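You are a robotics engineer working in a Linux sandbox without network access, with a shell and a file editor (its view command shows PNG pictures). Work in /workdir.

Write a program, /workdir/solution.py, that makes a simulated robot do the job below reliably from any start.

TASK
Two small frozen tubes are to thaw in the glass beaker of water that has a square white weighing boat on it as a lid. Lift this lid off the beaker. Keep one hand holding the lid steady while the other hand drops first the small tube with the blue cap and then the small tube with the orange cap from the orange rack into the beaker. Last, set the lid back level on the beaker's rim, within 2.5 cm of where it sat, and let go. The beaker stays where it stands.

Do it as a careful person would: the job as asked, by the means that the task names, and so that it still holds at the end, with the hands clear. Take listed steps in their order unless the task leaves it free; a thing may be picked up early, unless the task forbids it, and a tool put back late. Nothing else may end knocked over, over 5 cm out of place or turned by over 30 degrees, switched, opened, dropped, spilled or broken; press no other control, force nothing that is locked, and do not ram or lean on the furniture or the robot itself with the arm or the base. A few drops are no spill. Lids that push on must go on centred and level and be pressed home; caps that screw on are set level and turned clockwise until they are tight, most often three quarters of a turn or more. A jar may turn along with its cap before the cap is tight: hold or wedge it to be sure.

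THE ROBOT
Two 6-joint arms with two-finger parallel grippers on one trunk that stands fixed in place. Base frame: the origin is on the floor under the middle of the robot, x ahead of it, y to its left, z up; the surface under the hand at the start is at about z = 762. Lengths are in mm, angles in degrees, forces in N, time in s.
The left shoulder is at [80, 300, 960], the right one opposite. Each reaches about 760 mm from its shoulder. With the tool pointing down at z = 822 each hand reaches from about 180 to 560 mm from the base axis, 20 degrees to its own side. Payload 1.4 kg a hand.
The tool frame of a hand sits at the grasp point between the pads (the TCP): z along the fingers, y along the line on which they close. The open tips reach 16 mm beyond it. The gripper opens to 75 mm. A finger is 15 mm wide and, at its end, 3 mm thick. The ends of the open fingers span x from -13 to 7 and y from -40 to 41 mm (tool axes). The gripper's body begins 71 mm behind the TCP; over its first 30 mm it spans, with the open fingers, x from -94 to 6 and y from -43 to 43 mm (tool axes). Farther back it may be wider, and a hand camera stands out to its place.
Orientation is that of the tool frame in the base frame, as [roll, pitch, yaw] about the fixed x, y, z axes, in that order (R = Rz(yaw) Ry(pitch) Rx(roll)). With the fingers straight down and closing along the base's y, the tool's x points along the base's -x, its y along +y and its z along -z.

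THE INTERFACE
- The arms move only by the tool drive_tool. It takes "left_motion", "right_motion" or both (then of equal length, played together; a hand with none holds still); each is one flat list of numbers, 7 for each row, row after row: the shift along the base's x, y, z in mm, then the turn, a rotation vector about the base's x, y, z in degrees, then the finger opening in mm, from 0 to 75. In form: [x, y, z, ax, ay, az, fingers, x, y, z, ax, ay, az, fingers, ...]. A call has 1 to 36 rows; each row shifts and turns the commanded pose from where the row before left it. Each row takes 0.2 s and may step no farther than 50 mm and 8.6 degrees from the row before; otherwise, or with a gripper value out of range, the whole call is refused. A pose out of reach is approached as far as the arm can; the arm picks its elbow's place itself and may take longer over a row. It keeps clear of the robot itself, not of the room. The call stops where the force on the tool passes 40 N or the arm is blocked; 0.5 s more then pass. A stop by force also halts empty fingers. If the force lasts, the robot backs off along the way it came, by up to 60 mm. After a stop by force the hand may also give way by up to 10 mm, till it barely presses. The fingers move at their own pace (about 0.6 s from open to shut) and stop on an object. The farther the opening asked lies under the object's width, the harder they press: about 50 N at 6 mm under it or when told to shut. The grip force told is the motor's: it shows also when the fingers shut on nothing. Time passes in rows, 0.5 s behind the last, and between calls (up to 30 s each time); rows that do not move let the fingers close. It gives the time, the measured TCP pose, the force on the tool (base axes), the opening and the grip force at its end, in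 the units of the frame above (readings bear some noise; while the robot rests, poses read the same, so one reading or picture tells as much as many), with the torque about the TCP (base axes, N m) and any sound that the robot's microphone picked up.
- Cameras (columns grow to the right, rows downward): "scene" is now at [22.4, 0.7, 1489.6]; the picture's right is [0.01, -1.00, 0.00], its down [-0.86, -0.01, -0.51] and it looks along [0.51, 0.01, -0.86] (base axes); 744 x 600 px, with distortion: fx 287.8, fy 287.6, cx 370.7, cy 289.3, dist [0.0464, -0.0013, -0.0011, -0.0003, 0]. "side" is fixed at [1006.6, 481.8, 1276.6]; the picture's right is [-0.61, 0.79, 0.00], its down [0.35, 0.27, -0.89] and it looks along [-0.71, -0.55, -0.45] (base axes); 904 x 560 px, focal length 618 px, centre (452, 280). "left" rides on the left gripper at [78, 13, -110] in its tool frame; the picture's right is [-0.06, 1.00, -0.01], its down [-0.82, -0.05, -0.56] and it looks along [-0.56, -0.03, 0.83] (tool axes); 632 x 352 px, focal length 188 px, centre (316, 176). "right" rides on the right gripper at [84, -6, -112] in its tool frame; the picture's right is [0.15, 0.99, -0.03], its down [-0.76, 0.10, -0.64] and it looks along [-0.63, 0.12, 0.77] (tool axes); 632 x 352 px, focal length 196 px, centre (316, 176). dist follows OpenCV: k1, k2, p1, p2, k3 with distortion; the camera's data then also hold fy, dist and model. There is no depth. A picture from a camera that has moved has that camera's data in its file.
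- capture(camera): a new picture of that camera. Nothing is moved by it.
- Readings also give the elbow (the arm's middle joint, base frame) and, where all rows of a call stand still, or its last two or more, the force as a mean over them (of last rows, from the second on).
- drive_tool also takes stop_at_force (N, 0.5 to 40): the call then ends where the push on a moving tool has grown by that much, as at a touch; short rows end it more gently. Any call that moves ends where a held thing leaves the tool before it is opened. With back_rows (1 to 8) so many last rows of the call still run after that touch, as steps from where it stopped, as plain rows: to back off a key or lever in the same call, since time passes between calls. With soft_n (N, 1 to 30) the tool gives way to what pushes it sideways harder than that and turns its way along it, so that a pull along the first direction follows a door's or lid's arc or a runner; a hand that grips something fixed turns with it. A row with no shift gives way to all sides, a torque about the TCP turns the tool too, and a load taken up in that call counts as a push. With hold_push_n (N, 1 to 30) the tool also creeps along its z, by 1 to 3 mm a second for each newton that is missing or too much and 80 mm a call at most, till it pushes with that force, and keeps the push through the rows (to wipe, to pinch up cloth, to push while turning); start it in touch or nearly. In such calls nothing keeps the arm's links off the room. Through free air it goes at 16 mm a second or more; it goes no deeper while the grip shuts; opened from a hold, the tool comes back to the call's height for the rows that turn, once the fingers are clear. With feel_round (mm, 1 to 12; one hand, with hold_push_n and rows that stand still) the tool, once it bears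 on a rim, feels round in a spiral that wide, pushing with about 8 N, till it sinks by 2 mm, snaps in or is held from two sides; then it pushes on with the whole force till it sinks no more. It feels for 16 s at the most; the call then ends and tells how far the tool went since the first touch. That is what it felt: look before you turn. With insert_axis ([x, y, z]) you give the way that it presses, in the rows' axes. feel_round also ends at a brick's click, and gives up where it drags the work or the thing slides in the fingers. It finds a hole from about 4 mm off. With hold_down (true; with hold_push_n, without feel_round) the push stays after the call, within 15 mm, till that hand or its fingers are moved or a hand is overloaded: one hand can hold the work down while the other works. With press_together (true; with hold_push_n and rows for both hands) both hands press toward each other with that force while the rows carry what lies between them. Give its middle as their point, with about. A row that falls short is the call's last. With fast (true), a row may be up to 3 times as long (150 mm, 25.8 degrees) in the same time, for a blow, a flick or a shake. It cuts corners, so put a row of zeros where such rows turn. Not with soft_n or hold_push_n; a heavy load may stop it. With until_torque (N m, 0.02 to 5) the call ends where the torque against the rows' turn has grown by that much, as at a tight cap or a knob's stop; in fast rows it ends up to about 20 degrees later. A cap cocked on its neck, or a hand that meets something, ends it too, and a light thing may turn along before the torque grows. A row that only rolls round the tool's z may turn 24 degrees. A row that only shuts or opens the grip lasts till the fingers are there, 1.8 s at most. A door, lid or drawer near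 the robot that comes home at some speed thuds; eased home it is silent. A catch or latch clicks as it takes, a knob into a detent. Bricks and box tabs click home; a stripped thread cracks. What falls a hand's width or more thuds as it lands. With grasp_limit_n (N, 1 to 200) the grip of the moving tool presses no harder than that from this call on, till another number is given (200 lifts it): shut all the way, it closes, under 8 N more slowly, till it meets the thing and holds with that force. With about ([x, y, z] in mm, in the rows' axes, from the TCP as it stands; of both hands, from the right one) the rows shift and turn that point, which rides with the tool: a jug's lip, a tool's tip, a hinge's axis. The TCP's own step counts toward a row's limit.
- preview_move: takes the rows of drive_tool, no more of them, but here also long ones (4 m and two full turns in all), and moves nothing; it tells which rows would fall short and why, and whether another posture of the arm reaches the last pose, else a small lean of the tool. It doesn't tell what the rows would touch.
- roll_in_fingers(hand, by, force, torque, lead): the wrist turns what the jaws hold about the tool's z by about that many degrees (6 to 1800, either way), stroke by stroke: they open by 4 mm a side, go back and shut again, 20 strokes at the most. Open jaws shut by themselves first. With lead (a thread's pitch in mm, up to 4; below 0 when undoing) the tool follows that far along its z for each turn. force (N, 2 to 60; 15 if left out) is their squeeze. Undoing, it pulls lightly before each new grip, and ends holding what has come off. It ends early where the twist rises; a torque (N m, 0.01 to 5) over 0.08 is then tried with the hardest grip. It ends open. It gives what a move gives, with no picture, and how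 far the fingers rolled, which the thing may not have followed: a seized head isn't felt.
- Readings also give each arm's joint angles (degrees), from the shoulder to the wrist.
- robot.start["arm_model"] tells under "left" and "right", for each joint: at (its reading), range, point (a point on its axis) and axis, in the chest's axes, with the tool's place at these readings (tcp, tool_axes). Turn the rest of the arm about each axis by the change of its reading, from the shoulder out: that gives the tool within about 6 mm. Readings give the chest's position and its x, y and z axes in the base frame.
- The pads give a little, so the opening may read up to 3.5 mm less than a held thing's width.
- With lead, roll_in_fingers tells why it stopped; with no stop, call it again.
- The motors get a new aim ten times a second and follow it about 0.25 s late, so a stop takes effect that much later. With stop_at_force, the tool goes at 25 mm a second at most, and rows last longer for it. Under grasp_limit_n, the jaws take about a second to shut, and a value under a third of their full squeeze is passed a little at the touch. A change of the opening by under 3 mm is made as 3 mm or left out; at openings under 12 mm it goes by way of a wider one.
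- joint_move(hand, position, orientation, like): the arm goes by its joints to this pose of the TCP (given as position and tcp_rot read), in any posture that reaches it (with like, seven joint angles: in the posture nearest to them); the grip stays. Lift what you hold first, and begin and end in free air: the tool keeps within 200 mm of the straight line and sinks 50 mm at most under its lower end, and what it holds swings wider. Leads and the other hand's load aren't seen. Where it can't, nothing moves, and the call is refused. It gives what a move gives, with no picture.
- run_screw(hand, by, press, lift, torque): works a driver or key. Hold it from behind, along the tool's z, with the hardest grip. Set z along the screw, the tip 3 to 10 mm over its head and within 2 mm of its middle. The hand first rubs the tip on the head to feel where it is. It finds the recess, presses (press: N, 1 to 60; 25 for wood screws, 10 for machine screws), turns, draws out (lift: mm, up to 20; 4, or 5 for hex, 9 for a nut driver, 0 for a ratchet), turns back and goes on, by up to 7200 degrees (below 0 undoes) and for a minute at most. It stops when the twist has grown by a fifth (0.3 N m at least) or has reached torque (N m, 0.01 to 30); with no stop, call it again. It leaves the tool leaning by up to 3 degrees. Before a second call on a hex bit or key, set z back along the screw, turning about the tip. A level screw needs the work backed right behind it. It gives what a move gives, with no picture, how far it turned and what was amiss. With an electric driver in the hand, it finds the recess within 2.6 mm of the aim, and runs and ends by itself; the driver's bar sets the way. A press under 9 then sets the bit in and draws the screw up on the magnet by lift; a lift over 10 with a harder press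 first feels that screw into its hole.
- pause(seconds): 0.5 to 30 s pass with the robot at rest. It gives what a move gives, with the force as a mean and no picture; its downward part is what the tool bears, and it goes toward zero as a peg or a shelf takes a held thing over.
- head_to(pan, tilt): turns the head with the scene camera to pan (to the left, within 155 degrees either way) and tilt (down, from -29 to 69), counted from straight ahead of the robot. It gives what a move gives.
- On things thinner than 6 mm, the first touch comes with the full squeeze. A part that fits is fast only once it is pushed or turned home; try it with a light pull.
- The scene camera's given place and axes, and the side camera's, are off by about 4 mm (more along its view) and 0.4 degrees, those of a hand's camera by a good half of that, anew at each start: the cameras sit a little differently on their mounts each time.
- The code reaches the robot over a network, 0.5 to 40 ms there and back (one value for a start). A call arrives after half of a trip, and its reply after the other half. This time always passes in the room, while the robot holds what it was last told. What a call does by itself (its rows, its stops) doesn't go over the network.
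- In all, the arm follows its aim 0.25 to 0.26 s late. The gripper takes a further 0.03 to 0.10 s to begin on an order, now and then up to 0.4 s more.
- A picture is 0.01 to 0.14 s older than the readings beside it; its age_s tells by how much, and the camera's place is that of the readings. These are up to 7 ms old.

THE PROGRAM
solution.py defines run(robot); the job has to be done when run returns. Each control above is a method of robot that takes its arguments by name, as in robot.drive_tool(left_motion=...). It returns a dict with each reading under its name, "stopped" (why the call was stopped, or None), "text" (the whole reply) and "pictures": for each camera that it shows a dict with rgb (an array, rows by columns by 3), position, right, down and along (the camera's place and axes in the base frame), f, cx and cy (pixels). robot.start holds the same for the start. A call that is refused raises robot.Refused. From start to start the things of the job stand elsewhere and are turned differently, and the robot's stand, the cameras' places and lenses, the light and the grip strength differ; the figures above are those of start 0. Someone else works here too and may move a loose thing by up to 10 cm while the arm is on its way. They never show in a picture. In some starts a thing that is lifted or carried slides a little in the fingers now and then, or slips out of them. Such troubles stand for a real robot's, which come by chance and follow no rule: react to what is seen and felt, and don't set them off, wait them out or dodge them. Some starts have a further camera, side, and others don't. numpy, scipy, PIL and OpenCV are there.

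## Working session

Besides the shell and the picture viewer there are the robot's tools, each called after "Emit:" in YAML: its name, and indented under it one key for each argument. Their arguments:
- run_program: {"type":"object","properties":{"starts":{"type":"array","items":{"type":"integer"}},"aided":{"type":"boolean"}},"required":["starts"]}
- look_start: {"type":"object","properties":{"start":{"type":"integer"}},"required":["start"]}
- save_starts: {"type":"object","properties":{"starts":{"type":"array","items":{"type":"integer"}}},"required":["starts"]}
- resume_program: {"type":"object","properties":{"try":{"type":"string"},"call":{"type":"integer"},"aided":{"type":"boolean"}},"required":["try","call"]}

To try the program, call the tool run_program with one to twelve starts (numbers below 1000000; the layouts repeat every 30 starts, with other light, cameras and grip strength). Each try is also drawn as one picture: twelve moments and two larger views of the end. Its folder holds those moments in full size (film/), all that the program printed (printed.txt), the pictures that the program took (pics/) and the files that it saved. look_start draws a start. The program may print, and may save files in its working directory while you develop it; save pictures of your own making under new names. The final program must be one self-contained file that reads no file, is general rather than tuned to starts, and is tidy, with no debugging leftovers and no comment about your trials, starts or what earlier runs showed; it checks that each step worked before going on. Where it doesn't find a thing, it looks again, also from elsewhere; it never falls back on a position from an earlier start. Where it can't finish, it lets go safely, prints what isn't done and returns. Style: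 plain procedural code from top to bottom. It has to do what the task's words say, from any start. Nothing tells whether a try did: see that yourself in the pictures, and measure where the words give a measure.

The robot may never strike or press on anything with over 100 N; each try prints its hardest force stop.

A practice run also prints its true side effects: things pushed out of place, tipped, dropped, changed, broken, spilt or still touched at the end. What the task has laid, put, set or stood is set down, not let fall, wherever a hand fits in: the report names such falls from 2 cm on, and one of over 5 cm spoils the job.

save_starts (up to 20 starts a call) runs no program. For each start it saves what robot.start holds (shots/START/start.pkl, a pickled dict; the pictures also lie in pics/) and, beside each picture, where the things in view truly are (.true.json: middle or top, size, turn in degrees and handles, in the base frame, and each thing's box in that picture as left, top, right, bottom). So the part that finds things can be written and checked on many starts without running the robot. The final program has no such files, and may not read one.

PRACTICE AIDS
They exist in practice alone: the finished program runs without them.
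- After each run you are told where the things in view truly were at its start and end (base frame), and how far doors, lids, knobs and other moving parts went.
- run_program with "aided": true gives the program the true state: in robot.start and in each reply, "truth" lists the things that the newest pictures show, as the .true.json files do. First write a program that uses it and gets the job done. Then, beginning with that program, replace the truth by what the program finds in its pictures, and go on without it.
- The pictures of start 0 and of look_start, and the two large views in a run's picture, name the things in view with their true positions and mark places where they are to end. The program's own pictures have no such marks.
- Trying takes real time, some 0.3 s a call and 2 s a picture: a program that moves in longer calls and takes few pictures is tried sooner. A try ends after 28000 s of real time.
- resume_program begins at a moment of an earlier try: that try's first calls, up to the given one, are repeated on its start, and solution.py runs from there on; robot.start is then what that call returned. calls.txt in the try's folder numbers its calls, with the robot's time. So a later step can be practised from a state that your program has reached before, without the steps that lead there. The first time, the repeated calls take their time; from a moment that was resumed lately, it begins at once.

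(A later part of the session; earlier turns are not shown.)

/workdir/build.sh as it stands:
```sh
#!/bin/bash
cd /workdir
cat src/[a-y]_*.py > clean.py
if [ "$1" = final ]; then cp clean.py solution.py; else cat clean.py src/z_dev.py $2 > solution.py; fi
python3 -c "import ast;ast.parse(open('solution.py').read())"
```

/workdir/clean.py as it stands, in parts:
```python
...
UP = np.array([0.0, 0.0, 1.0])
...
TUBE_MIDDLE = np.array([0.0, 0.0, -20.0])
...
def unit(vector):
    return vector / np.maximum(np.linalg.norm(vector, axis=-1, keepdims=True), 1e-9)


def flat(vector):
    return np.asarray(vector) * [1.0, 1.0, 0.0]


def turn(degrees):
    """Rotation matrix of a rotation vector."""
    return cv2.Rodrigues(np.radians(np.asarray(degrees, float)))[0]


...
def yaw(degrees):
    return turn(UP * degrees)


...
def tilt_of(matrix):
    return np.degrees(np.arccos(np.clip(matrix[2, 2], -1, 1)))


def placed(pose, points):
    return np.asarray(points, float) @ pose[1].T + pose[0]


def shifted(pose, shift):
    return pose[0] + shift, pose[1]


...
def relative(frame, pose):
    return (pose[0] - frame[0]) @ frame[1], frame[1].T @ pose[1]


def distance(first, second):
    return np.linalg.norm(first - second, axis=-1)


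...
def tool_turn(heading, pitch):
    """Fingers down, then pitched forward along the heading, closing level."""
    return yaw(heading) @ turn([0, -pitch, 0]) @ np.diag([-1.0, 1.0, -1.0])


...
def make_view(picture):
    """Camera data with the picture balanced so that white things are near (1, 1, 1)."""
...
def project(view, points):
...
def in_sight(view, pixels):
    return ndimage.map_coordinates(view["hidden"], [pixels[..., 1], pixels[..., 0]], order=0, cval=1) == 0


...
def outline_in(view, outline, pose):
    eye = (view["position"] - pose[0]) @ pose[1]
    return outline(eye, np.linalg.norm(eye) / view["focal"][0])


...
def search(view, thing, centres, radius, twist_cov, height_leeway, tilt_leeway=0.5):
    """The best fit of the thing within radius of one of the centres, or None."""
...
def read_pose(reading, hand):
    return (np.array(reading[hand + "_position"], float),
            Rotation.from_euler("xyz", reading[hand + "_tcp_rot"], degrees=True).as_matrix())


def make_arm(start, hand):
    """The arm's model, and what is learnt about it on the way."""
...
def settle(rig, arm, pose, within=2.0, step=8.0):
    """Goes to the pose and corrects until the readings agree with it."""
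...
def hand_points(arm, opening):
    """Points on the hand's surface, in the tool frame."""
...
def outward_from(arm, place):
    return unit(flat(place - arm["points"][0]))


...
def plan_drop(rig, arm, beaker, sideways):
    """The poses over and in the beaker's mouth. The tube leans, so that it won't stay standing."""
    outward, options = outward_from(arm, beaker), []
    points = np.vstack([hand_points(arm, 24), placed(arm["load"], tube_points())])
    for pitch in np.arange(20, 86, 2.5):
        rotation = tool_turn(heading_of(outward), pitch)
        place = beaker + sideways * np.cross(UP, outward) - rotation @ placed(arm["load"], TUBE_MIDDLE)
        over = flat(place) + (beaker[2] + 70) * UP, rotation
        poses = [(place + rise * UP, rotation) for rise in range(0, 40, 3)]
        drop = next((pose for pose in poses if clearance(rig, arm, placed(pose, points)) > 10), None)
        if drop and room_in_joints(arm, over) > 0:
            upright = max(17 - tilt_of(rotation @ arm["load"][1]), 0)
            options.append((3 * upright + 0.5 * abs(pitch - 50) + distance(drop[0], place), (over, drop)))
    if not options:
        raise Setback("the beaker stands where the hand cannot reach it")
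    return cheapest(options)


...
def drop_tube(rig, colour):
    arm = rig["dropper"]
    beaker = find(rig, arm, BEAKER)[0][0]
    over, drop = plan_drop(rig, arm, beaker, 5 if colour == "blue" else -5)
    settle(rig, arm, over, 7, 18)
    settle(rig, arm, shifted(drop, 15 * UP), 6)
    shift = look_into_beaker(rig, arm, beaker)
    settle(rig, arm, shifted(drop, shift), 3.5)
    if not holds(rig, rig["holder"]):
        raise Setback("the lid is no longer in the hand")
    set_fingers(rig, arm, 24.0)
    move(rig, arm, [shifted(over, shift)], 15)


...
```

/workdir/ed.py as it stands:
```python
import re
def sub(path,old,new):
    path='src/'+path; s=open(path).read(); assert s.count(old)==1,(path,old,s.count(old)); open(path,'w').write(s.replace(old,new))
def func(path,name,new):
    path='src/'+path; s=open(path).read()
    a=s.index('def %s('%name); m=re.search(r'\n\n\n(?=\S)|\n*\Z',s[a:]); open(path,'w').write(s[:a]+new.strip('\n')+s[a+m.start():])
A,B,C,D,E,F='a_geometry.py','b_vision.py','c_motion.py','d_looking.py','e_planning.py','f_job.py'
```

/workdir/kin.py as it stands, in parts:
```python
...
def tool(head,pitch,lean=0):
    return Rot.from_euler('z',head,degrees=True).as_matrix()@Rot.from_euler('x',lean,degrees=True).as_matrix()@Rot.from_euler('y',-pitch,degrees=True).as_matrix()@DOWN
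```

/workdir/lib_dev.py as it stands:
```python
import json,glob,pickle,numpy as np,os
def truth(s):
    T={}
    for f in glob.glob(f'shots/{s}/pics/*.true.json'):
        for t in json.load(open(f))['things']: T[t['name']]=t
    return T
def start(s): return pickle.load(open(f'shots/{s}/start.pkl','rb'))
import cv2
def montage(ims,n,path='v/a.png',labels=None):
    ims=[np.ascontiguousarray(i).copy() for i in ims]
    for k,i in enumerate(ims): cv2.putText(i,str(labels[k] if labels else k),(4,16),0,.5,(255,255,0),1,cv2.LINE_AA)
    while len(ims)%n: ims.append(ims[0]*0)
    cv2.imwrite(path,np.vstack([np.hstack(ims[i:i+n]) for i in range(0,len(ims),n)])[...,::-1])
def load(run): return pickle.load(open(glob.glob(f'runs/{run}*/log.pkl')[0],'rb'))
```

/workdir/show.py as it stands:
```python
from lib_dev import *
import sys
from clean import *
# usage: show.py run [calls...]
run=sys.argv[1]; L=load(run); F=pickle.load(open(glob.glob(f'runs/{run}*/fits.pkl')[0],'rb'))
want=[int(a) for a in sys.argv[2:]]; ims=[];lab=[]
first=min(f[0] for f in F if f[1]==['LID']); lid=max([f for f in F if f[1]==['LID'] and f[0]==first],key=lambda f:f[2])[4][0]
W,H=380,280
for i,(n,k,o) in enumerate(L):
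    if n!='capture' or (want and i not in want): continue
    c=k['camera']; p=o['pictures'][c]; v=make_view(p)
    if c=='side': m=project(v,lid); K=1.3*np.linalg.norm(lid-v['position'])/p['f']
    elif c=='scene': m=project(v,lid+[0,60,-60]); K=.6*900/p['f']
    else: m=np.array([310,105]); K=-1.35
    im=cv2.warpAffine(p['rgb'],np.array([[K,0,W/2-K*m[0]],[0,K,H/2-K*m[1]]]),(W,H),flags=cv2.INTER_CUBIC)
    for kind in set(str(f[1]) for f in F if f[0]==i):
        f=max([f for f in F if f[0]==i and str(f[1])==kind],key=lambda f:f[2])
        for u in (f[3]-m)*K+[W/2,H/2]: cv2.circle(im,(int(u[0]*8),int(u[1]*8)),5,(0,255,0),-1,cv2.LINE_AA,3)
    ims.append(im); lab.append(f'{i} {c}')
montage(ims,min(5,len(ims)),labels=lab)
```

Emit:
run_program:
  starts: [23,233,228,231,234,258,261,263]
  aided: true

```text
start 23: the program ran to its end; ended at 135 s after 72 calls; force stops 0; side effects: none; picture: runs/023_start23/film.png
truly, at the start (base frame, mm): weighing boat middle [546.0, -229.0, 865.0], turned 126.0 degrees; frozen buffer tube middle [487.0, 168.0, 789.0], turned -45.0 degrees; salt beaker middle [546.0, -229.0, 810.0], turned 126.0 degrees; master mix tube middle [524.0, 137.0, 789.0], turned -114.0 degrees; cell suspension tube cap middle [390.0, 320.0, 813.0], turned -36.0 degrees; digest tube cap middle [426.0, 352.0, 813.0], turned -72.0 degrees; library tube cap middle [358.0, 356.0, 813.0], turned -30.0 degrees; cell suspension tube middle [390.0, 320.0, 789.0], turned -36.0 degrees; fresh tube cap middle [394.0, 388.0, 813.0], turned -66.0 degrees; digest tube middle [426.0, 352.0, 789.0], turned -72.0 degrees; library tube middle [358.0, 356.0, 789.0], turned -30.0 degrees; sample rack middle [384.0, 363.0, 778.0], turned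 -49.0 degrees; primer tube cap middle [482.0, 236.0, 813.0], turned -51.0 degrees; fresh tube middle [394.0, 388.0, 789.0], turned -66.0 degrees; dna tube cap middle [326.0, 392.0, 813.0], turned -74.0 degrees; water blank tube cap middle [451.0, 199.0, 813.0], turned -65.0 degrees
truly, at the end (base frame, mm): weighing boat middle [551.0, -228.0, 865.0], turned 125.0 degrees; frozen buffer tube middle [548.0, -230.0, 775.0], turned -126.0 degrees; salt beaker middle [546.0, -229.0, 810.0], turned 126.0 degrees; master mix tube middle [541.0, -239.0, 780.0], turned -151.0 degrees; dna tube cap middle [326.0, 392.0, 813.0], turned -74.0 degrees; library tube cap middle [358.0, 356.0, 813.0], turned -30.0 degrees; bead tube cap middle [362.0, 424.0, 813.0], turned -60.0 degrees; cell suspension tube cap middle [390.0, 320.0, 813.0], turned -36.0 degrees; fresh tube cap middle [394.0, 388.0, 813.0], turned -66.0 degrees; dna tube middle [326.0, 392.0, 789.0], turned -74.0 degrees; library tube middle [358.0, 356.0, 789.0], turned -30.0 degrees; digest tube cap middle [426.0, 352.0, 813.0], turned -72.0 degrees; bead tube middle [362.0, 424.0, 789.0], turned -60.0 degrees; cell suspension tube middle [390.0, 320.0, 789.0], turned -36.0 degrees; fresh tube middle [394.0, 388.0, 789.0], turned -66.0 degrees; sample rack middle [384.0, 363.0, 778.0], turned -49.0 degrees
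truly, parts that move: small tip box lid turns from 0 (shut) to 115 (open) degrees: -0 at the start, -0 to -0 on the way, -0 at the end
Done: both tubes are in the beaker, and the lid is back on it.

start 233: the program ran to its end; ended at 135 s after 71 calls; force stops 0; side effects: none; picture: runs/023_start233/film.png
truly, at the start (base frame, mm): weighing boat middle [546.0, -229.0, 865.0], turned 126.0 degrees; frozen buffer tube middle [487.0, 168.0, 789.0], turned -45.0 degrees; salt beaker middle [546.0, -229.0, 810.0], turned 126.0 degrees; master mix tube middle [524.0, 137.0, 789.0], turned -114.0 degrees; cell suspension tube cap middle [390.0, 320.0, 813.0], turned -36.0 degrees; digest tube cap middle [426.0, 352.0, 813.0], turned -72.0 degrees; library tube cap middle [358.0, 356.0, 813.0], turned -30.0 degrees; cell suspension tube middle [390.0, 320.0, 789.0], turned -36.0 degrees; fresh tube cap middle [394.0, 388.0, 813.0], turned -66.0 degrees; digest tube middle [426.0, 352.0, 789.0], turned -72.0 degrees; library tube middle [358.0, 356.0, 789.0], turned -30.0 degrees; sample rack middle [384.0, 363.0, 778.0], turned -49.0 degrees; primer tube cap middle [482.0, 236.0, 813.0], turned -51.0 degrees; fresh tube middle [394.0, 388.0, 789.0], turned -66.0 degrees; water blank tube cap middle [451.0, 199.0, 813.0], turned -65.0 degrees; dna tube cap middle [326.0, 392.0, 813.0], turned -74.0 degrees
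truly, at the end (base frame, mm): weighing boat middle [548.0, -227.0, 865.0], turned 127.0 degrees; frozen buffer tube middle [543.0, -240.0, 775.0], turned -143.0 degrees; salt beaker middle [548.0, -229.0, 810.0], turned 125.0 degrees; master mix tube middle [550.0, -230.0, 775.0], turned -142.0 degrees; dna tube cap middle [326.0, 392.0, 813.0], turned -74.0 degrees; library tube cap middle [358.0, 356.0, 813.0], turned -30.0 degrees; bead tube cap middle [362.0, 424.0, 813.0], turned -60.0 degrees; cell suspension tube cap middle [390.0, 320.0, 813.0], turned -36.0 degrees; fresh tube cap middle [394.0, 388.0, 813.0], turned -66.0 degrees; dna tube middle [326.0, 392.0, 789.0], turned -74.0 degrees; library tube middle [358.0, 356.0, 789.0], turned -30.0 degrees; digest tube cap middle [426.0, 352.0, 813.0], turned -72.0 degrees; bead tube middle [362.0, 424.0, 789.0], turned -60.0 degrees; cell suspension tube middle [390.0, 320.0, 789.0], turned -36.0 degrees; fresh tube middle [394.0, 388.0, 789.0], turned -66.0 degrees; sample rack middle [384.0, 363.0, 778.0], turned -49.0 degrees
truly, parts that move: small tip box lid turns from 0 (shut) to 115 (open) degrees: -0 at the start, -0 to -0 on the way, -0 at the end; medium tip box lid turns from 0 (shut) to 115 (open) degrees: 105.1 at the start, 105.1 to 105.1 on the way, 105.1 at the end; top tube drawer slides from 0 (shut) to 440 (open) mm: 0 at the start, 0 to 0 on the way, 0 at the end
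Done: both tubes are in the beaker, and the lid is back on it.

start 228: the program ran to its end; ended at 140 s after 75 calls; force stops 0; side effects: none; picture: runs/023_start228/film.png
truly, at the start (base frame, mm): weighing boat middle [639.0, -177.0, 864.0], turned 57.0 degrees; frozen buffer tube middle [591.0, 158.0, 788.0], turned 174.0 degrees; salt beaker middle [639.0, -177.0, 809.0], turned 57.0 degrees; master mix tube middle [630.0, 130.0, 788.0], turned -162.0 degrees; library tube cap middle [413.0, 305.0, 813.0], turned -16.0 degrees; dna tube cap middle [374.0, 333.0, 813.0], turned -60.0 degrees; cell suspension tube cap middle [453.0, 278.0, 813.0], turned -22.0 degrees; fresh tube cap middle [441.0, 345.0, 813.0], turned -52.0 degrees; library tube middle [413.0, 305.0, 788.0], turned -16.0 degrees; bead tube cap middle [402.0, 372.0, 813.0], turned -46.0 degrees; dna tube middle [374.0, 333.0, 788.0], turned -60.0 degrees; digest tube cap middle [480.0, 317.0, 813.0], turned -58.0 degrees; cell suspension tube middle [453.0, 278.0, 788.0], turned -22.0 degrees; sample rack middle [437.0, 318.0, 777.0], turned -35.0 degrees; fresh tube middle [441.0, 345.0, 788.0], turned -52.0 degrees; bead tube middle [402.0, 372.0, 788.0], turned -46.0 degrees
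truly, at the end (base frame, mm): weighing boat middle [639.0, -177.0, 864.0], turned 58.0 degrees; frozen buffer tube middle [649.0, -173.0, 774.0], turned -132.0 degrees; salt beaker middle [642.0, -177.0, 809.0], turned 56.0 degrees; master mix tube middle [635.0, -188.0, 774.0], turned -144.0 degrees; dna tube cap middle [374.0, 333.0, 813.0], turned -60.0 degrees; bead tube cap middle [402.0, 372.0, 813.0], turned -46.0 degrees; library tube cap middle [413.0, 305.0, 813.0], turned -16.0 degrees; dna tube middle [374.0, 333.0, 788.0], turned -60.0 degrees; used tip pot middle [322.0, 478.0, 815.0], turned -38.0 degrees; fresh tube cap middle [441.0, 345.0, 813.0], turned -52.0 degrees; bead tube middle [402.0, 372.0, 788.0], turned -46.0 degrees; library tube middle [413.0, 305.0, 788.0], turned -16.0 degrees; cell suspension tube cap middle [453.0, 278.0, 813.0], turned -22.0 degrees; fresh tube middle [441.0, 345.0, 788.0], turned -52.0 degrees; digest tube cap middle [480.0, 317.0, 813.0], turned -58.0 degrees; sample rack middle [437.0, 318.0, 777.0], turned -35.0 degrees
truly, parts that move: small tip box lid turns from 0 (shut) to 115 (open) degrees: -0 at the start, -0 to -0 on the way, -0 at the end
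Done: both tubes are in the beaker, and the lid is back on it.

start 231: the program ran to its end; ended at 135 s after 72 calls; force stops 0; side effects: none; picture: runs/023_start231/film.png
truly, at the start (base frame, mm): weighing boat middle [634.0, -172.0, 862.0], turned 101.0 degrees; frozen buffer tube middle [574.0, 221.0, 786.0], turned -166.0 degrees; salt beaker middle [634.0, -172.0, 807.0], turned 101.0 degrees; master mix tube middle [612.0, 191.0, 786.0], turned 86.0 degrees; cell suspension tube cap middle [465.0, 343.0, 810.0], turned -31.0 degrees; library tube cap middle [431.0, 377.0, 810.0], turned -25.0 degrees; cell suspension tube middle [465.0, 343.0, 786.0], turned -31.0 degrees; library tube middle [431.0, 377.0, 786.0], turned -25.0 degrees; dna tube cap middle [396.0, 410.0, 810.0], turned -69.0 degrees; digest tube cap middle [499.0, 378.0, 810.0], turned -67.0 degrees; fresh tube cap middle [464.0, 411.0, 810.0], turned -61.0 degrees; dna tube middle [396.0, 410.0, 786.0], turned -69.0 degrees; sample rack middle [456.0, 385.0, 775.0], turned -44.0 degrees; water blank tube cap middle [536.0, 250.0, 810.0], turned -62.0 degrees; digest tube middle [499.0, 378.0, 786.0], turned -67.0 degrees; fresh tube middle [464.0, 411.0, 786.0], turned -61.0 degrees
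truly, at the end (base frame, mm): weighing boat middle [632.0, -173.0, 862.0], turned 102.0 degrees; frozen buffer tube middle [634.0, -184.0, 772.0], turned 69.0 degrees; salt beaker middle [634.0, -172.0, 807.0], turned 101.0 degrees; master mix tube middle [638.0, -166.0, 772.0], turned 67.0 degrees; dna tube cap middle [396.0, 410.0, 810.0], turned -69.0 degrees; used tip pot middle [277.0, 478.0, 812.0], turned -47.0 degrees; library tube cap middle [431.0, 377.0, 810.0], turned -25.0 degrees; dna tube middle [396.0, 410.0, 786.0], turned -69.0 degrees; bead tube cap middle [430.0, 444.0, 810.0], turned -55.0 degrees; cell suspension tube cap middle [465.0, 343.0, 810.0], turned -31.0 degrees; library tube middle [431.0, 377.0, 786.0], turned -25.0 degrees; fresh tube cap middle [464.0, 411.0, 810.0], turned -61.0 degrees; bead tube middle [430.0, 444.0, 786.0], turned -55.0 degrees; cell suspension tube middle [465.0, 343.0, 786.0], turned -31.0 degrees; digest tube cap middle [499.0, 378.0, 810.0], turned -67.0 degrees; sample rack middle [456.0, 385.0, 775.0], turned -44.0 degrees
truly, parts that move: small tip box lid turns from 0 (shut) to 115 (open) degrees: -0 at the start, -0 to -0 on the way, -0 at the end; mini spinner power switch turns from 0 (shut) to 22 (open) degrees: 22 at the start, 22 to 22 on the way, 22 at the end; top tube drawer slides from 0 (shut) to 440 (open) mm: 0 at the start, 0 to 0 on the way, 0 at the end; medium tip box lid turns from 0 (shut) to 115 (open) degrees: 105.1 at the start, 105.1 to 105.1 on the way, 105.1 at the end
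Done: both tubes are in the beaker, and the lid is back on it.

start 234: the program ran to its end; ended at 138 s after 73 calls; force stops 0; side effects: none; picture: runs/023_start234/film.png
truly, at the start (base frame, mm): weighing boat middle [660.0, -130.0, 855.0], turned -40.0 degrees; frozen buffer tube middle [441.0, 271.0, 779.0], turned -85.0 degrees; salt beaker middle [660.0, -130.0, 800.0], turned -40.0 degrees; master mix tube middle [474.0, 236.0, 779.0], turned 85.0 degrees; water blank tube cap middle [407.0, 305.0, 803.0], turned -71.0 degrees; frozen buffer tube cap middle [441.0, 271.0, 803.0], turned -85.0 degrees; primer tube cap middle [442.0, 339.0, 803.0], turned -57.0 degrees; water blank tube middle [407.0, 305.0, 779.0], turned -71.0 degrees; light balance tube cap middle [475.0, 304.0, 803.0], turned -63.0 degrees; primer tube middle [442.0, 339.0, 779.0], turned -57.0 degrees; master mix tube cap middle [474.0, 236.0, 803.0], turned 85.0 degrees; light balance tube middle [475.0, 304.0, 779.0], turned -63.0 degrees; cell suspension tube cap middle [331.0, 387.0, 803.0], turned -31.0 degrees; reagent rack middle [466.0, 279.0, 768.0], turned -46.0 degrees; blue ladder tube cap middle [509.0, 270.0, 803.0], turned -69.0 degrees; digest tube cap middle [365.0, 421.0, 803.0], turned -67.0 degrees
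truly, at the end (base frame, mm): weighing boat middle [665.0, -129.0, 855.0], turned -39.0 degrees; frozen buffer tube middle [665.0, -127.0, 765.0], turned -123.0 degrees; salt beaker middle [660.0, -131.0, 800.0], turned -40.0 degrees; master mix tube middle [657.0, -135.0, 770.0], turned 30.0 degrees; cell suspension tube cap middle [331.0, 387.0, 803.0], turned -31.0 degrees; library tube cap middle [297.0, 420.0, 803.0], turned -25.0 degrees; digest tube cap middle [365.0, 421.0, 803.0], turned -67.0 degrees; dna tube cap middle [262.0, 453.0, 803.0], turned -69.0 degrees; fresh tube cap middle [330.0, 455.0, 803.0], turned -61.0 degrees; water blank tube cap middle [407.0, 306.0, 803.0], turned -71.0 degrees; cell suspension tube middle [331.0, 387.0, 779.0], turned -31.0 degrees; library tube middle [297.0, 420.0, 779.0], turned -25.0 degrees; bead tube cap middle [295.0, 488.0, 803.0], turned -55.0 degrees; primer tube cap middle [441.0, 339.0, 803.0], turned -57.0 degrees; digest tube middle [365.0, 421.0, 779.0], turned -67.0 degrees; sample rack middle [322.0, 429.0, 768.0], turned -44.0 degrees
truly, parts that move: small tip box lid turns from 0 (shut) to 115 (open) degrees: -0 at the start, -0 to -0 on the way, -0 at the end
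Done: both tubes are in the beaker, and the lid is back on it.

start 258: the program ran to its end; ended at 143 s after 76 calls; force stops 0; side effects: none; picture: runs/023_start258/film.png
truly, at the start (base frame, mm): weighing boat middle [639.0, -177.0, 864.0], turned 57.0 degrees; frozen buffer tube middle [591.0, 158.0, 788.0], turned 174.0 degrees; salt beaker middle [639.0, -177.0, 809.0], turned 57.0 degrees; master mix tube middle [630.0, 130.0, 788.0], turned -162.0 degrees; library tube cap middle [413.0, 305.0, 813.0], turned -16.0 degrees; dna tube cap middle [374.0, 333.0, 813.0], turned -60.0 degrees; cell suspension tube cap middle [453.0, 278.0, 813.0], turned -22.0 degrees; fresh tube cap middle [441.0, 345.0, 813.0], turned -52.0 degrees; library tube middle [413.0, 305.0, 788.0], turned -16.0 degrees; bead tube cap middle [402.0, 372.0, 813.0], turned -46.0 degrees; dna tube middle [374.0, 333.0, 788.0], turned -60.0 degrees; digest tube cap middle [480.0, 317.0, 813.0], turned -58.0 degrees; cell suspension tube middle [453.0, 278.0, 788.0], turned -22.0 degrees; sample rack middle [437.0, 318.0, 777.0], turned -35.0 degrees; fresh tube middle [441.0, 345.0, 788.0], turned -52.0 degrees; bead tube middle [402.0, 372.0, 788.0], turned -46.0 degrees
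truly, at the end (base frame, mm): weighing boat middle [640.0, -178.0, 864.0], turned 57.0 degrees; frozen buffer tube middle [643.0, -175.0, 774.0], turned -126.0 degrees; salt beaker middle [639.0, -177.0, 809.0], turned 57.0 degrees; master mix tube middle [640.0, -190.0, 774.0], turned -109.0 degrees; dna tube cap middle [374.0, 333.0, 813.0], turned -60.0 degrees; bead tube cap middle [402.0, 372.0, 813.0], turned -46.0 degrees; library tube cap middle [413.0, 305.0, 813.0], turned -16.0 degrees; dna tube middle [374.0, 333.0, 788.0], turned -60.0 degrees; used tip pot middle [322.0, 478.0, 815.0], turned -38.0 degrees; fresh tube cap middle [441.0, 345.0, 813.0], turned -52.0 degrees; bead tube middle [402.0, 372.0, 788.0], turned -46.0 degrees; library tube middle [413.0, 305.0, 788.0], turned -16.0 degrees; cell suspension tube cap middle [453.0, 278.0, 813.0], turned -22.0 degrees; fresh tube middle [441.0, 345.0, 788.0], turned -52.0 degrees; digest tube cap middle [480.0, 317.0, 813.0], turned -58.0 degrees; sample rack middle [437.0, 318.0, 777.0], turned -35.0 degrees
truly, parts that move: small tip box lid turns from 0 (shut) to 115 (open) degrees: -0 at the start, -0 to -0 on the way, -0 at the end
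Done: both tubes are in the beaker, and the lid is back on it.

start 261: the program ran to its end; ended at 136 s after 72 calls; force stops 0; side effects: none; picture: runs/023_start261/film.png
truly, at the start (base frame, mm): weighing boat middle [634.0, -172.0, 862.0], turned 101.0 degrees; frozen buffer tube middle [574.0, 221.0, 786.0], turned -166.0 degrees; salt beaker middle [634.0, -172.0, 807.0], turned 101.0 degrees; master mix tube middle [612.0, 191.0, 786.0], turned 86.0 degrees; cell suspension tube cap middle [465.0, 343.0, 810.0], turned -31.0 degrees; library tube cap middle [431.0, 377.0, 810.0], turned -25.0 degrees; cell suspension tube middle [465.0, 343.0, 786.0], turned -31.0 degrees; dna tube cap middle [396.0, 410.0, 810.0], turned -69.0 degrees; library tube middle [431.0, 377.0, 786.0], turned -25.0 degrees; digest tube cap middle [499.0, 378.0, 810.0], turned -67.0 degrees; fresh tube cap middle [464.0, 411.0, 810.0], turned -61.0 degrees; dna tube middle [396.0, 410.0, 786.0], turned -69.0 degrees; sample rack middle [456.0, 385.0, 775.0], turned -44.0 degrees; digest tube middle [499.0, 378.0, 786.0], turned -67.0 degrees; bead tube cap middle [430.0, 444.0, 810.0], turned -55.0 degrees; fresh tube middle [464.0, 411.0, 786.0], turned -61.0 degrees
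truly, at the end (base frame, mm): weighing boat middle [632.0, -172.0, 862.0], turned 102.0 degrees; frozen buffer tube middle [634.0, -177.0, 771.0], turned -122.0 degrees; salt beaker middle [634.0, -172.0, 807.0], turned 102.0 degrees; master mix tube middle [639.0, -171.0, 778.0], turned 156.0 degrees; dna tube cap middle [396.0, 410.0, 810.0], turned -69.0 degrees; used tip pot middle [277.0, 478.0, 812.0], turned -47.0 degrees; library tube cap middle [431.0, 377.0, 810.0], turned -25.0 degrees; dna tube middle [396.0, 410.0, 786.0], turned -69.0 degrees; bead tube cap middle [430.0, 444.0, 810.0], turned -55.0 degrees; cell suspension tube cap middle [465.0, 343.0, 810.0], turned -31.0 degrees; library tube middle [431.0, 377.0, 786.0], turned -25.0 degrees; fresh tube cap middle [464.0, 411.0, 810.0], turned -61.0 degrees; bead tube middle [430.0, 444.0, 786.0], turned -55.0 degrees; cell suspension tube middle [465.0, 343.0, 786.0], turned -31.0 degrees; digest tube cap middle [499.0, 378.0, 810.0], turned -67.0 degrees; sample rack middle [456.0, 385.0, 775.0], turned -44.0 degrees
truly, parts that move: small tip box lid turns from 0 (shut) to 115 (open) degrees: -0 at the start, -0 to -0 on the way, -0 at the end; mini spinner power switch turns from 0 (shut) to 22 (open) degrees: 22 at the start, 22 to 22 on the way, 22 at the end
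Done: both tubes are in the beaker, and the lid is back on it.

start 263: the program ran to its end; ended at 137 s after 74 calls; force stops 0; side effects: none; picture: runs/023_start263/film.png
truly, at the start (base frame, mm): weighing boat middle [546.0, -229.0, 865.0], turned 126.0 degrees; frozen buffer tube middle [487.0, 168.0, 789.0], turned -45.0 degrees; salt beaker middle [546.0, -229.0, 810.0], turned 126.0 degrees; master mix tube middle [524.0, 137.0, 789.0], turned -114.0 degrees; cell suspension tube cap middle [390.0, 320.0, 813.0], turned -36.0 degrees; digest tube cap middle [426.0, 352.0, 813.0], turned -72.0 degrees; library tube cap middle [358.0, 356.0, 813.0], turned -30.0 degrees; cell suspension tube middle [390.0, 320.0, 789.0], turned -36.0 degrees; fresh tube cap middle [394.0, 388.0, 813.0], turned -66.0 degrees; digest tube middle [426.0, 352.0, 789.0], turned -72.0 degrees; library tube middle [358.0, 356.0, 789.0], turned -30.0 degrees; sample rack middle [384.0, 363.0, 778.0], turned -49.0 degrees; primer tube cap middle [482.0, 236.0, 813.0], turned -51.0 degrees; water blank tube cap middle [451.0, 199.0, 813.0], turned -65.0 degrees; fresh tube middle [394.0, 388.0, 789.0], turned -66.0 degrees; dna tube cap middle [326.0, 392.0, 813.0], turned -74.0 degrees
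truly, at the end (base frame, mm): weighing boat middle [548.0, -229.0, 865.0], turned 127.0 degrees; frozen buffer tube middle [554.0, -220.0, 775.0], turned -104.0 degrees; salt beaker middle [546.0, -229.0, 810.0], turned 126.0 degrees; master mix tube middle [550.0, -232.0, 780.0], turned -21.0 degrees; dna tube cap middle [326.0, 392.0, 813.0], turned -74.0 degrees; library tube cap middle [358.0, 356.0, 813.0], turned -30.0 degrees; bead tube cap middle [362.0, 424.0, 813.0], turned -60.0 degrees; cell suspension tube cap middle [390.0, 320.0, 813.0], turned -36.0 degrees; fresh tube cap middle [394.0, 388.0, 813.0], turned -66.0 degrees; dna tube middle [326.0, 392.0, 789.0], turned -74.0 degrees; library tube middle [358.0, 356.0, 789.0], turned -30.0 degrees; digest tube cap middle [426.0, 352.0, 813.0], turned -72.0 degrees; bead tube middle [362.0, 424.0, 789.0], turned -60.0 degrees; cell suspension tube middle [390.0, 320.0, 789.0], turned -36.0 degrees; fresh tube middle [394.0, 388.0, 789.0], turned -66.0 degrees; sample rack middle [384.0, 363.0, 778.0], turned -49.0 degrees
truly, parts that move: small tip box lid turns from 0 (shut) to 115 (open) degrees: -0 at the start, -0 to -0 on the way, -0 at the end
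Done: both tubes are in the beaker, and the lid is back on it.
```

```bash
cd /workdir && cat > t_rel.py <<'E'
from lib_dev import *
from clean import *
import sys,re
np.set_printoptions(precision=0,suppress=True,linewidth=200)
for d in sorted(glob.glob('runs/0*')):
    if d[5:8] not in sys.argv[1:]: continue
    L=pickle.load(open(d+'/log.pkl','rb')); T={}; out=[]; txt=open(d+'/dev.txt').read(); moved=[]
    for i,(n,a,o) in enumerate(L):
        for t in o.get('truth',[]):
            c=np.array(t['centre'],float)
            if t['name']=='salt beaker':
                if 'salt beaker' in T and distance(c,T['salt beaker'])>1.2: moved.append((last,i,(c-T['salt beaker'])[:2]))
                last=i
            T[t['name']]=c
        m=re.search(r'\[%d\] into (\[.*?\]) (\[.*?\])'%i,txt)
        if m:
            j=next(j for j in range(i+1,len(L)) if L[j][1].get('left_motion',[0]*7)[6]==24)
            step=np.array(L[j-1][2]['left_position'])-L[i-1][2]['left_position']
            sc=re.findall(r'\[(\d+)\] seen left beaker .*? t0 (\d+)',txt); sc=[s for k,s in sc if int(k)<i][-1]
            s=f"[{i}] {sc}/{max(eval(m[2]))} shift{np.array([float(x) for x in m[1][1:-1].split()])}"
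            if T:
                b=T['salt beaker']; nm=max(('frozen buffer tube','master mix tube'),key=lambda n:T.get(n,np.zeros(3))[2]); e=T[nm]-b+step
                u=unit(flat(b-[60,300,0])); s+=f" r{e@u:.0f} l{e@np.cross(UP,u):.0f} z{e[2]-45:.0f} p{180-tilt_of(read_pose(L[j-1][2],'left')[1]):.0f}"
            out.append(s)
    print(d[14:],*out,'moved',moved)
E
python3 t_rel.py 023
```

```text
228 [36] 88/91 shift[-3.  5.  8.] r7 l5 z-4 p77 [57] 75/78 shift[-8.  8. 10.] r2 l-4 z3 p80 moved [(31, 32, array([1., 0.])), (34, 35, array([1., 0.])), (55, 56, array([ 1., -1.])), (57, 58, array([0., 1.]))]
23 [34] 70/78 shift[ 2. -6.  0.] r8 l2 z1 p61 [55] 63/70 shift[-2. -3.  0.] r4 l-7 z-2 p60 moved []
231 [33] 83/79 shift[-5. -0.  3.] r1 l5 z-6 p70 [54] 67/69 shift[ 4. -7.  0.] r-1 l-6 z0 p66 moved []
233 [33] 77/70 shift[  2. -12.   0.] r15 l5 z-0 p60 [55] 65/67 shift[-10.   0.   0.] r-3 l-6 z-3 p60 moved []
234 [35] 73/80 shift[-3. -4.  0.] r9 l3 z-4 p69 [57] 80/58 shift[ 3. -4.  0.] r-5 l-6 z6 p64 moved []
258 [37] 68/69 shift[2. 3. 2.] r8 l4 z-1 p75 [59] 66/55 shift[2. 3. 5.] r4 l-7 z-0 p75 moved []
261 [33] 80/84 shift[-5.  4.  7.] r1 l5 z-6 p70 [56] 69/86 shift[-10.   3.   7.] r-0 l-4 z-3 p70 moved []
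263 [36] 83/77 shift[-2. -4.  0.] r7 l4 z-1 p62 [57] 68/76 shift[-4. -5.  1.] r6 l-10 z-2 p63 moved []
```

```bash
cd /workdir && python3 - <<'E'
from lib_dev import *
from clean import *
np.set_printoptions(precision=1,suppress=True,linewidth=200)
for r in ('023_start228','023_start233'):
    L=load(r); last=None; out=[]
    for i,(n,a,o) in enumerate(L):
        for t in o.get('truth',[]):
            if t['name']=='salt beaker':
                c=np.array(t['centre'],float)
                if last is None or distance(c,last)>.2: out.append(f"{i}:{c}")
                last=c
    print(r,*out)
E
sed -n '/^\[31\]/,/^\[40\]/p;/^\[53\]/,/^\[61\]/p' runs/023_start228/dev.txt | cut -c1-150; python3 show.py 023_start228 32 36 54 57
```

```text
023_start228 0:[ 639. -177.  809.] 32:[ 640. -177.  810.] 35:[ 641. -177.  809.] 56:[ 642. -178.  810.] 58:[ 642. -177.  809.]
023_start233 0:[ 546. -229.  810.] 34:[ 547. -229.  810.] 35:[ 548. -229.  810.]
[31] move left 60.1 to [636. -177.4 935.9] p 75 err [1.7 0.2 2.4] w 11.5
[32] move left 62.6 to [636. -177.4 897.1] p 75 err [1.2 -1.1 8.7] w 11.5
[33] move left 64.3 to [636. -177.4 897.1] p 75 err [1.5 -0.6 8.8] w 11.5
[34] move left 66.0 to [636. -177.4 897.1] p 75 err [1.3 -1.2 8.5] w 11.5
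[35] move left 67.8 to [636. -177.4 897.1] p 75 err [0.6 0.2 -2.7] w 11.5
[36] into [-3. 5.1 7.9] [46, 42, 38, 91, 36, 87, 40]
[37] move left 69.5 to [633.1 -172.4 890. ] p 75 err [-1.8 1. -11.1] w 11.5
[38] move left 71.2 to [633.1 -172.4 890. ] p 75 err [-0.9 -1. -2.7] w 11.5
[39] fingers left (24.0,) 24.6 0.1
[40] move left 74.7 to [633.1 -172.4 943.8] p 75 err [-0.2 0.5 -2.7] w 24.6
[53] move left 100.5 to [545.4 -108.8 940.9] p 45 err [0.4 0.7 -1.3] w 11.5
[54] seen left beaker [645.5 -192.4 866.6] y0 t0 75 tw [2.5 2.6 -1. ] [75, 24, 76, 18, 66, 32, 27, 48, 70, 25, 64]
[55] move left 104.2 to [630.8 -186. 936.6] p 77 err [1.3 1.4 -0.1] w 11.5
[56] move left 106.5 to [630.8 -186. 899.6] p 77 err [0.6 0.6 2.9] w 11.5
[57] into [-7.8 8. 10. ] [68, 58, 39, 78, 52, 53, 24]
[58] move left 108.5 to [623. -178. 894.6] p 77 err [-0.9 0.6 -3.8] w 11.5
[59] move left 110.1 to [623. -178. 894.6] p 77 err [-0.3 -0.4 -0.5] w 11.5
[60] fingers left (24.0,) 24.3 0.2
[61] move left 113.5 to [623. -178. 946.6] p 77 err [-0.3 0.3 -2.2] w 24.3
```

View /workdir/v/a.png

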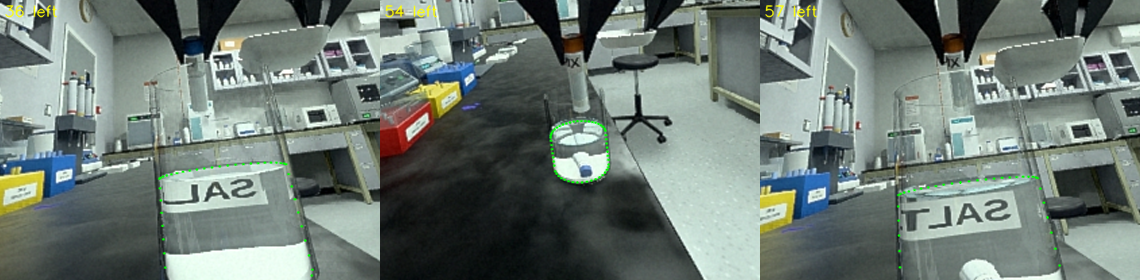

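```bash
cd /workdir && cat > t_near.py <<'E'
from lib_dev import *
from clean import *
import sys,re
np.set_printoptions(precision=0,suppress=True,linewidth=200)
def gap(P,b):
    out,up=np.linalg.norm(flat(P-b),axis=1),P[:,2]-b[2]; g=np.hypot(out-33,np.maximum(up,0)); return g.min(),g.argmin()
for r in sys.argv[1:]:
    d=glob.glob(f'runs/{r}*')[0]; L=load(r); T={}; arm=make_arm(L[0][2],'left'); txt=open(d+'/dev.txt').read()
    print(r,'camera',arm['camera'][0])
    for i,(n,a,o) in enumerate(L):
        now={t['name']:np.array(t['centre'],float) for t in o.get('truth',[])}; T.update(now)
        if n!='drive_tool' or not 10<o['left_width']<15: continue
        nm=max(('frozen buffer tube','master mix tube'),key=lambda n:now.get(n,np.zeros(3))[2]); b=T['salt beaker']+45*UP
        if nm not in now or nm+' cap' not in now or distance(flat(now[nm]),flat(b))>50: continue
        tw=[np.array([float(x) for x in s.split()]) for k,s in re.findall(r'\[(\d+)\] seen left .*? tw \[(.*?)\]',txt) if int(k)<i][-1]
        R=read_pose(o,'left')[1]@turn(tw); cap,mid=now[nm+' cap'],now[nm]; tool=(cap-R@[-3,0,2],R); foot=mid+20*unit(mid-cap)
        u=unit(flat(b-[60,300,0])); F=np.array([u,np.cross(UP,u),UP]); H=hand_points(arm,12); g,k=gap(placed(tool,H),b)
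        print(' ',i,'cap',F@(cap-b),'foot',F@(foot-b),'hand gap %.0f at'%g,H[k],'read-true',F@(np.array(o['left_position'])-tool[0]),'force',F@o['left_wrist_force'],b[:2])
E
python3 t_near.py 023_start228 023_start233 023_start258
```

```text
023_start228 camera [  88.   11. -113.]
  31 cap [ 0.  8. 65.] foot [28.  8. 31.] hand gap 55 at [ 5.  9. 16.] read-true [ 2. -9. 22.] force [ 4. -1.  1.] [ 639. -177.]
  32 cap [-0.  6. 32.] foot [29.  6. -1.] hand gap 25 at [ 5.  9. 16.] read-true [ 2. -9. 21.] force [-10.  -0.   1.] [ 640. -177.]
  33 cap [-0.  6. 32.] foot [28.  6. -2.] hand gap 25 at [ 5.  9. 16.] read-true [ 1. -9. 21.] force [-5.  0.  1.] [ 640. -177.]
  34 cap [-0.  6. 32.] foot [28.  6. -2.] hand gap 25 at [ 5.  9. 16.] read-true [ 2. -9. 21.] force [-10.  -0.  -1.] [ 640. -177.]
  35 cap [-2.  6. 22.] foot [ 25.   5. -13.] hand gap 17 at [  7.  15. -10.] read-true [ 2. -9. 21.] force [-3. -0. -0.] [ 641. -177.]
  37 cap [-10.   6.   6.] foot [ 17.   5. -29.] hand gap 1 at [  7.  15. -10.] read-true [ 2. -8. 21.] force [ 3.  0. -0.] [ 641. -177.]
  38 cap [-8.  5. 14.] foot [ 19.   4. -21.] hand gap 8 at [  7.  15. -10.] read-true [ 2. -8. 22.] force [ 9. -0. -2.] [ 641. -177.]
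  55 cap [-2. -2. 64.] foot [27. -4. 30.] hand gap 56 at [ 5. -9. 16.] read-true [  3. -10.  21.] force [ 7. -0. -0.] [ 641. -177.]
  56 cap [-3. -3. 29.] foot [27. -4. -4.] hand gap 23 at [  7. -15. -10.] read-true [  2. -10.  21.] force [ 2.  0. -0.] [ 642. -178.]
  58 cap [-15.  -3.  18.] foot [ 14.  -5. -15.] hand gap 11 at [  6. -14.  -4.] read-true [ 3. -9. 21.] force [ 1.  0. -1.] [ 642. -177.]
  59 cap [-14.  -4.  22.] foot [ 15.  -5. -12.] hand gap 15 at [  7. -15. -10.] read-true [  2. -10.  21.] force [-2.  0. -1.] [ 642. -177.]
023_start233 camera [  84.   12. -109.]
  31 cap [-5. 10. 70.] foot [17. 10. 32.] hand gap 58 at [ 5.  9. 16.] read-true [ -8.  11. -12.] force [-7. -1.  0.] [ 546. -229.]
  32 cap [-7. 10. 40.] foot [16. 11.  2.] hand gap 30 at [ 5.  9. 16.] read-true [ -6.  12. -14.] force [0. 0. 1.] [ 546. -229.]
  34 cap [ 2.  8. 14.] foot [ 23.  10. -26.] hand gap 12 at [  7.  15. -10.] read-true [ -8.   8. -12.] force [16.  1. -1.] [ 547. -229.]
  35 cap [ 2.  8. 18.] foot [ 24.   7. -20.] hand gap 14 at [ 5.  9. 16.] read-true [ -8.   7. -11.] force [12.  0. -1.] [ 548. -229.]
  53 cap [-6.  0. 76.] foot [16.  0. 38.] hand gap 67 at [ 5.  9. 16.] read-true [ -7.  11. -11.] force [0. 1. 0.] [ 548. -229.]
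  54 cap [-9.  1. 31.] foot [13.  1. -7.] hand gap 27 at [ 6. 14. -4.] read-true [ -6.  10. -13.] force [-6. -1.  0.] [ 548. -229.]
  56 cap [-15.  -6.  19.] foot [  6.  -7. -21.] hand gap 13 at [  6. -12.   3.] read-true [ -6.  11. -14.] force [ 1. -1. -0.] [ 548. -229.]
023_start258 camera [  76.   10. -109.]
  34 cap [-7.  1. 74.] foot [19.  1. 39.] hand gap 66 at [ 5.  9. 16.] read-true [-2. -8. 18.] force [2. 1. 1.] [ 639. -177.]
  35 cap [-6.  1. 37.] foot [20.  1.  1.] hand gap 32 at [  7.  15. -10.] read-true [-1. -9. 18.] force [11. -0.  0.] [ 639. -177.]
  36 cap [-7.  1. 34.] foot [21.  1. -0.] hand gap 29 at [  7.  15. -10.] read-true [-1. -8. 18.] force [ 3. -0.  0.] [ 639. -177.]
  38 cap [-9.  4. 14.] foot [ 18.   3. -22.] hand gap 9 at [  7.  15. -10.] read-true [ -1. -10.  18.] force [ 4.  1. -1.] [ 639. -177.]
  39 cap [-8.  4. 18.] foot [ 19.   5. -17.] hand gap 13 at [  7.  15. -10.] read-true [-0. -8. 18.] force [ 2. -0.  0.] [ 639. -177.]
  57 cap [-10. -10.  70.] foot [ 16. -10.  34.] hand gap 60 at [ 5. -9. 16.] read-true [-1. -8. 19.] force [-14.  -0.  -1.] [ 639. -177.]
  58 cap [-10. -11.  27.] foot [ 15. -11.  -9.] hand gap 19 at [  6. -12.   3.] read-true [-1. -7. 20.] force [ 5.  0. -1.] [ 639. -177.]
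  60 cap [-11.  -6.  22.] foot [ 18.  -6. -12.] hand gap 16 at [  6. -14.  -4.] read-true [ -0. -10.  20.] force [ 4. -0. -1.] [ 639. -177.]
  61 cap [-11.  -6.  20.] foot [ 17.  -7. -15.] hand gap 14 at [  6. -14.  -4.] read-true [-1. -8. 20.] force [-11.  -0.   2.] [ 639. -177.]
```

```bash
cd /workdir && python3 - <<'E'
from ed import *
sub(E,'''        place = beaker + sideways * np.cross(UP, outward) - rotation @ placed(arm["load"], TUBE_MIDDLE)
''','''        lower_part = TUBE_MIDDLE - 11 * (rotation @ arm["load"][1])[2, 2] * UP
        place = beaker + sideways * np.cross(UP, outward) - rotation @ placed(arm["load"], lower_part)
''')
sub(F,'settle(rig, arm, shifted(drop, 15 * UP), 6)','settle(rig, arm, shifted(drop, 20 * UP - 6 * outward_from(arm, beaker)), 6)')
E
./build.sh; awk 'length>120' clean.py; python3 - <<'E'
from lib_dev import *
from clean import *
for s in (2,4,14,16,18):
    st=start(s); arm=make_arm(st,'left'); p=st['pictures']['left']; out=[]
    for r in (490,660,700,720,740,750):
        b=np.array([80,300,852.])+r*yaw(-42)[:,0]
        rig={'seen':{'beaker':(b,np.eye(3)),'rack':(np.array([560,220,788.]),yaw(140))},'dropper':arm}
        R=tool_turn(0,35); arm['load']=relative((-R@[-3,0,2],R),(np.zeros(3),np.eye(3)))
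        try: over,drop=plan_drop(rig,arm,b,5)
        except Setback: out.append('--'); continue
        t=shifted(drop,20*UP-6*outward_from(arm,b)); v=make_view(p); v['position']=placed(t,arm['camera'][0]); v['axes']=arm['camera'][1]@t[1].T
        pts=placed((b,np.eye(3)),outline_in(v,beaker_outline,(b,np.eye(3)))[0])
        out.append('p%.0f n%d z%.0f'%(180-tilt_of(t[1]),in_sight(v,project(v,pts)).sum(),drop[0][2]-b[2]))
    print(s,'f',round(p['f']),out)
E
```

```text
2 f 207 ['p52 n32 z28', 'p52 n32 z28', 'p60 n30 z26', 'p65 n28 z24', 'p72 n27 z21', 'p75 n26 z19']
4 f 211 ['p52 n29 z28', 'p52 n29 z28', 'p60 n26 z26', 'p65 n26 z24', 'p72 n24 z21', 'p75 n24 z19']
14 f 208 ['p52 n36 z28', 'p52 n36 z28', 'p60 n32 z26', 'p65 n30 z24', 'p72 n29 z21', 'p75 n28 z19']
16 f 189 ['p52 n31 z28', 'p52 n31 z28', 'p60 n29 z26', 'p65 n27 z24', 'p72 n26 z21', 'p75 n26 z19']
18 f 190 ['p52 n37 z28', 'p52 n37 z28', 'p60 n34 z26', 'p65 n32 z24', 'p72 n31 z21', 'p75 n30 z19']
```

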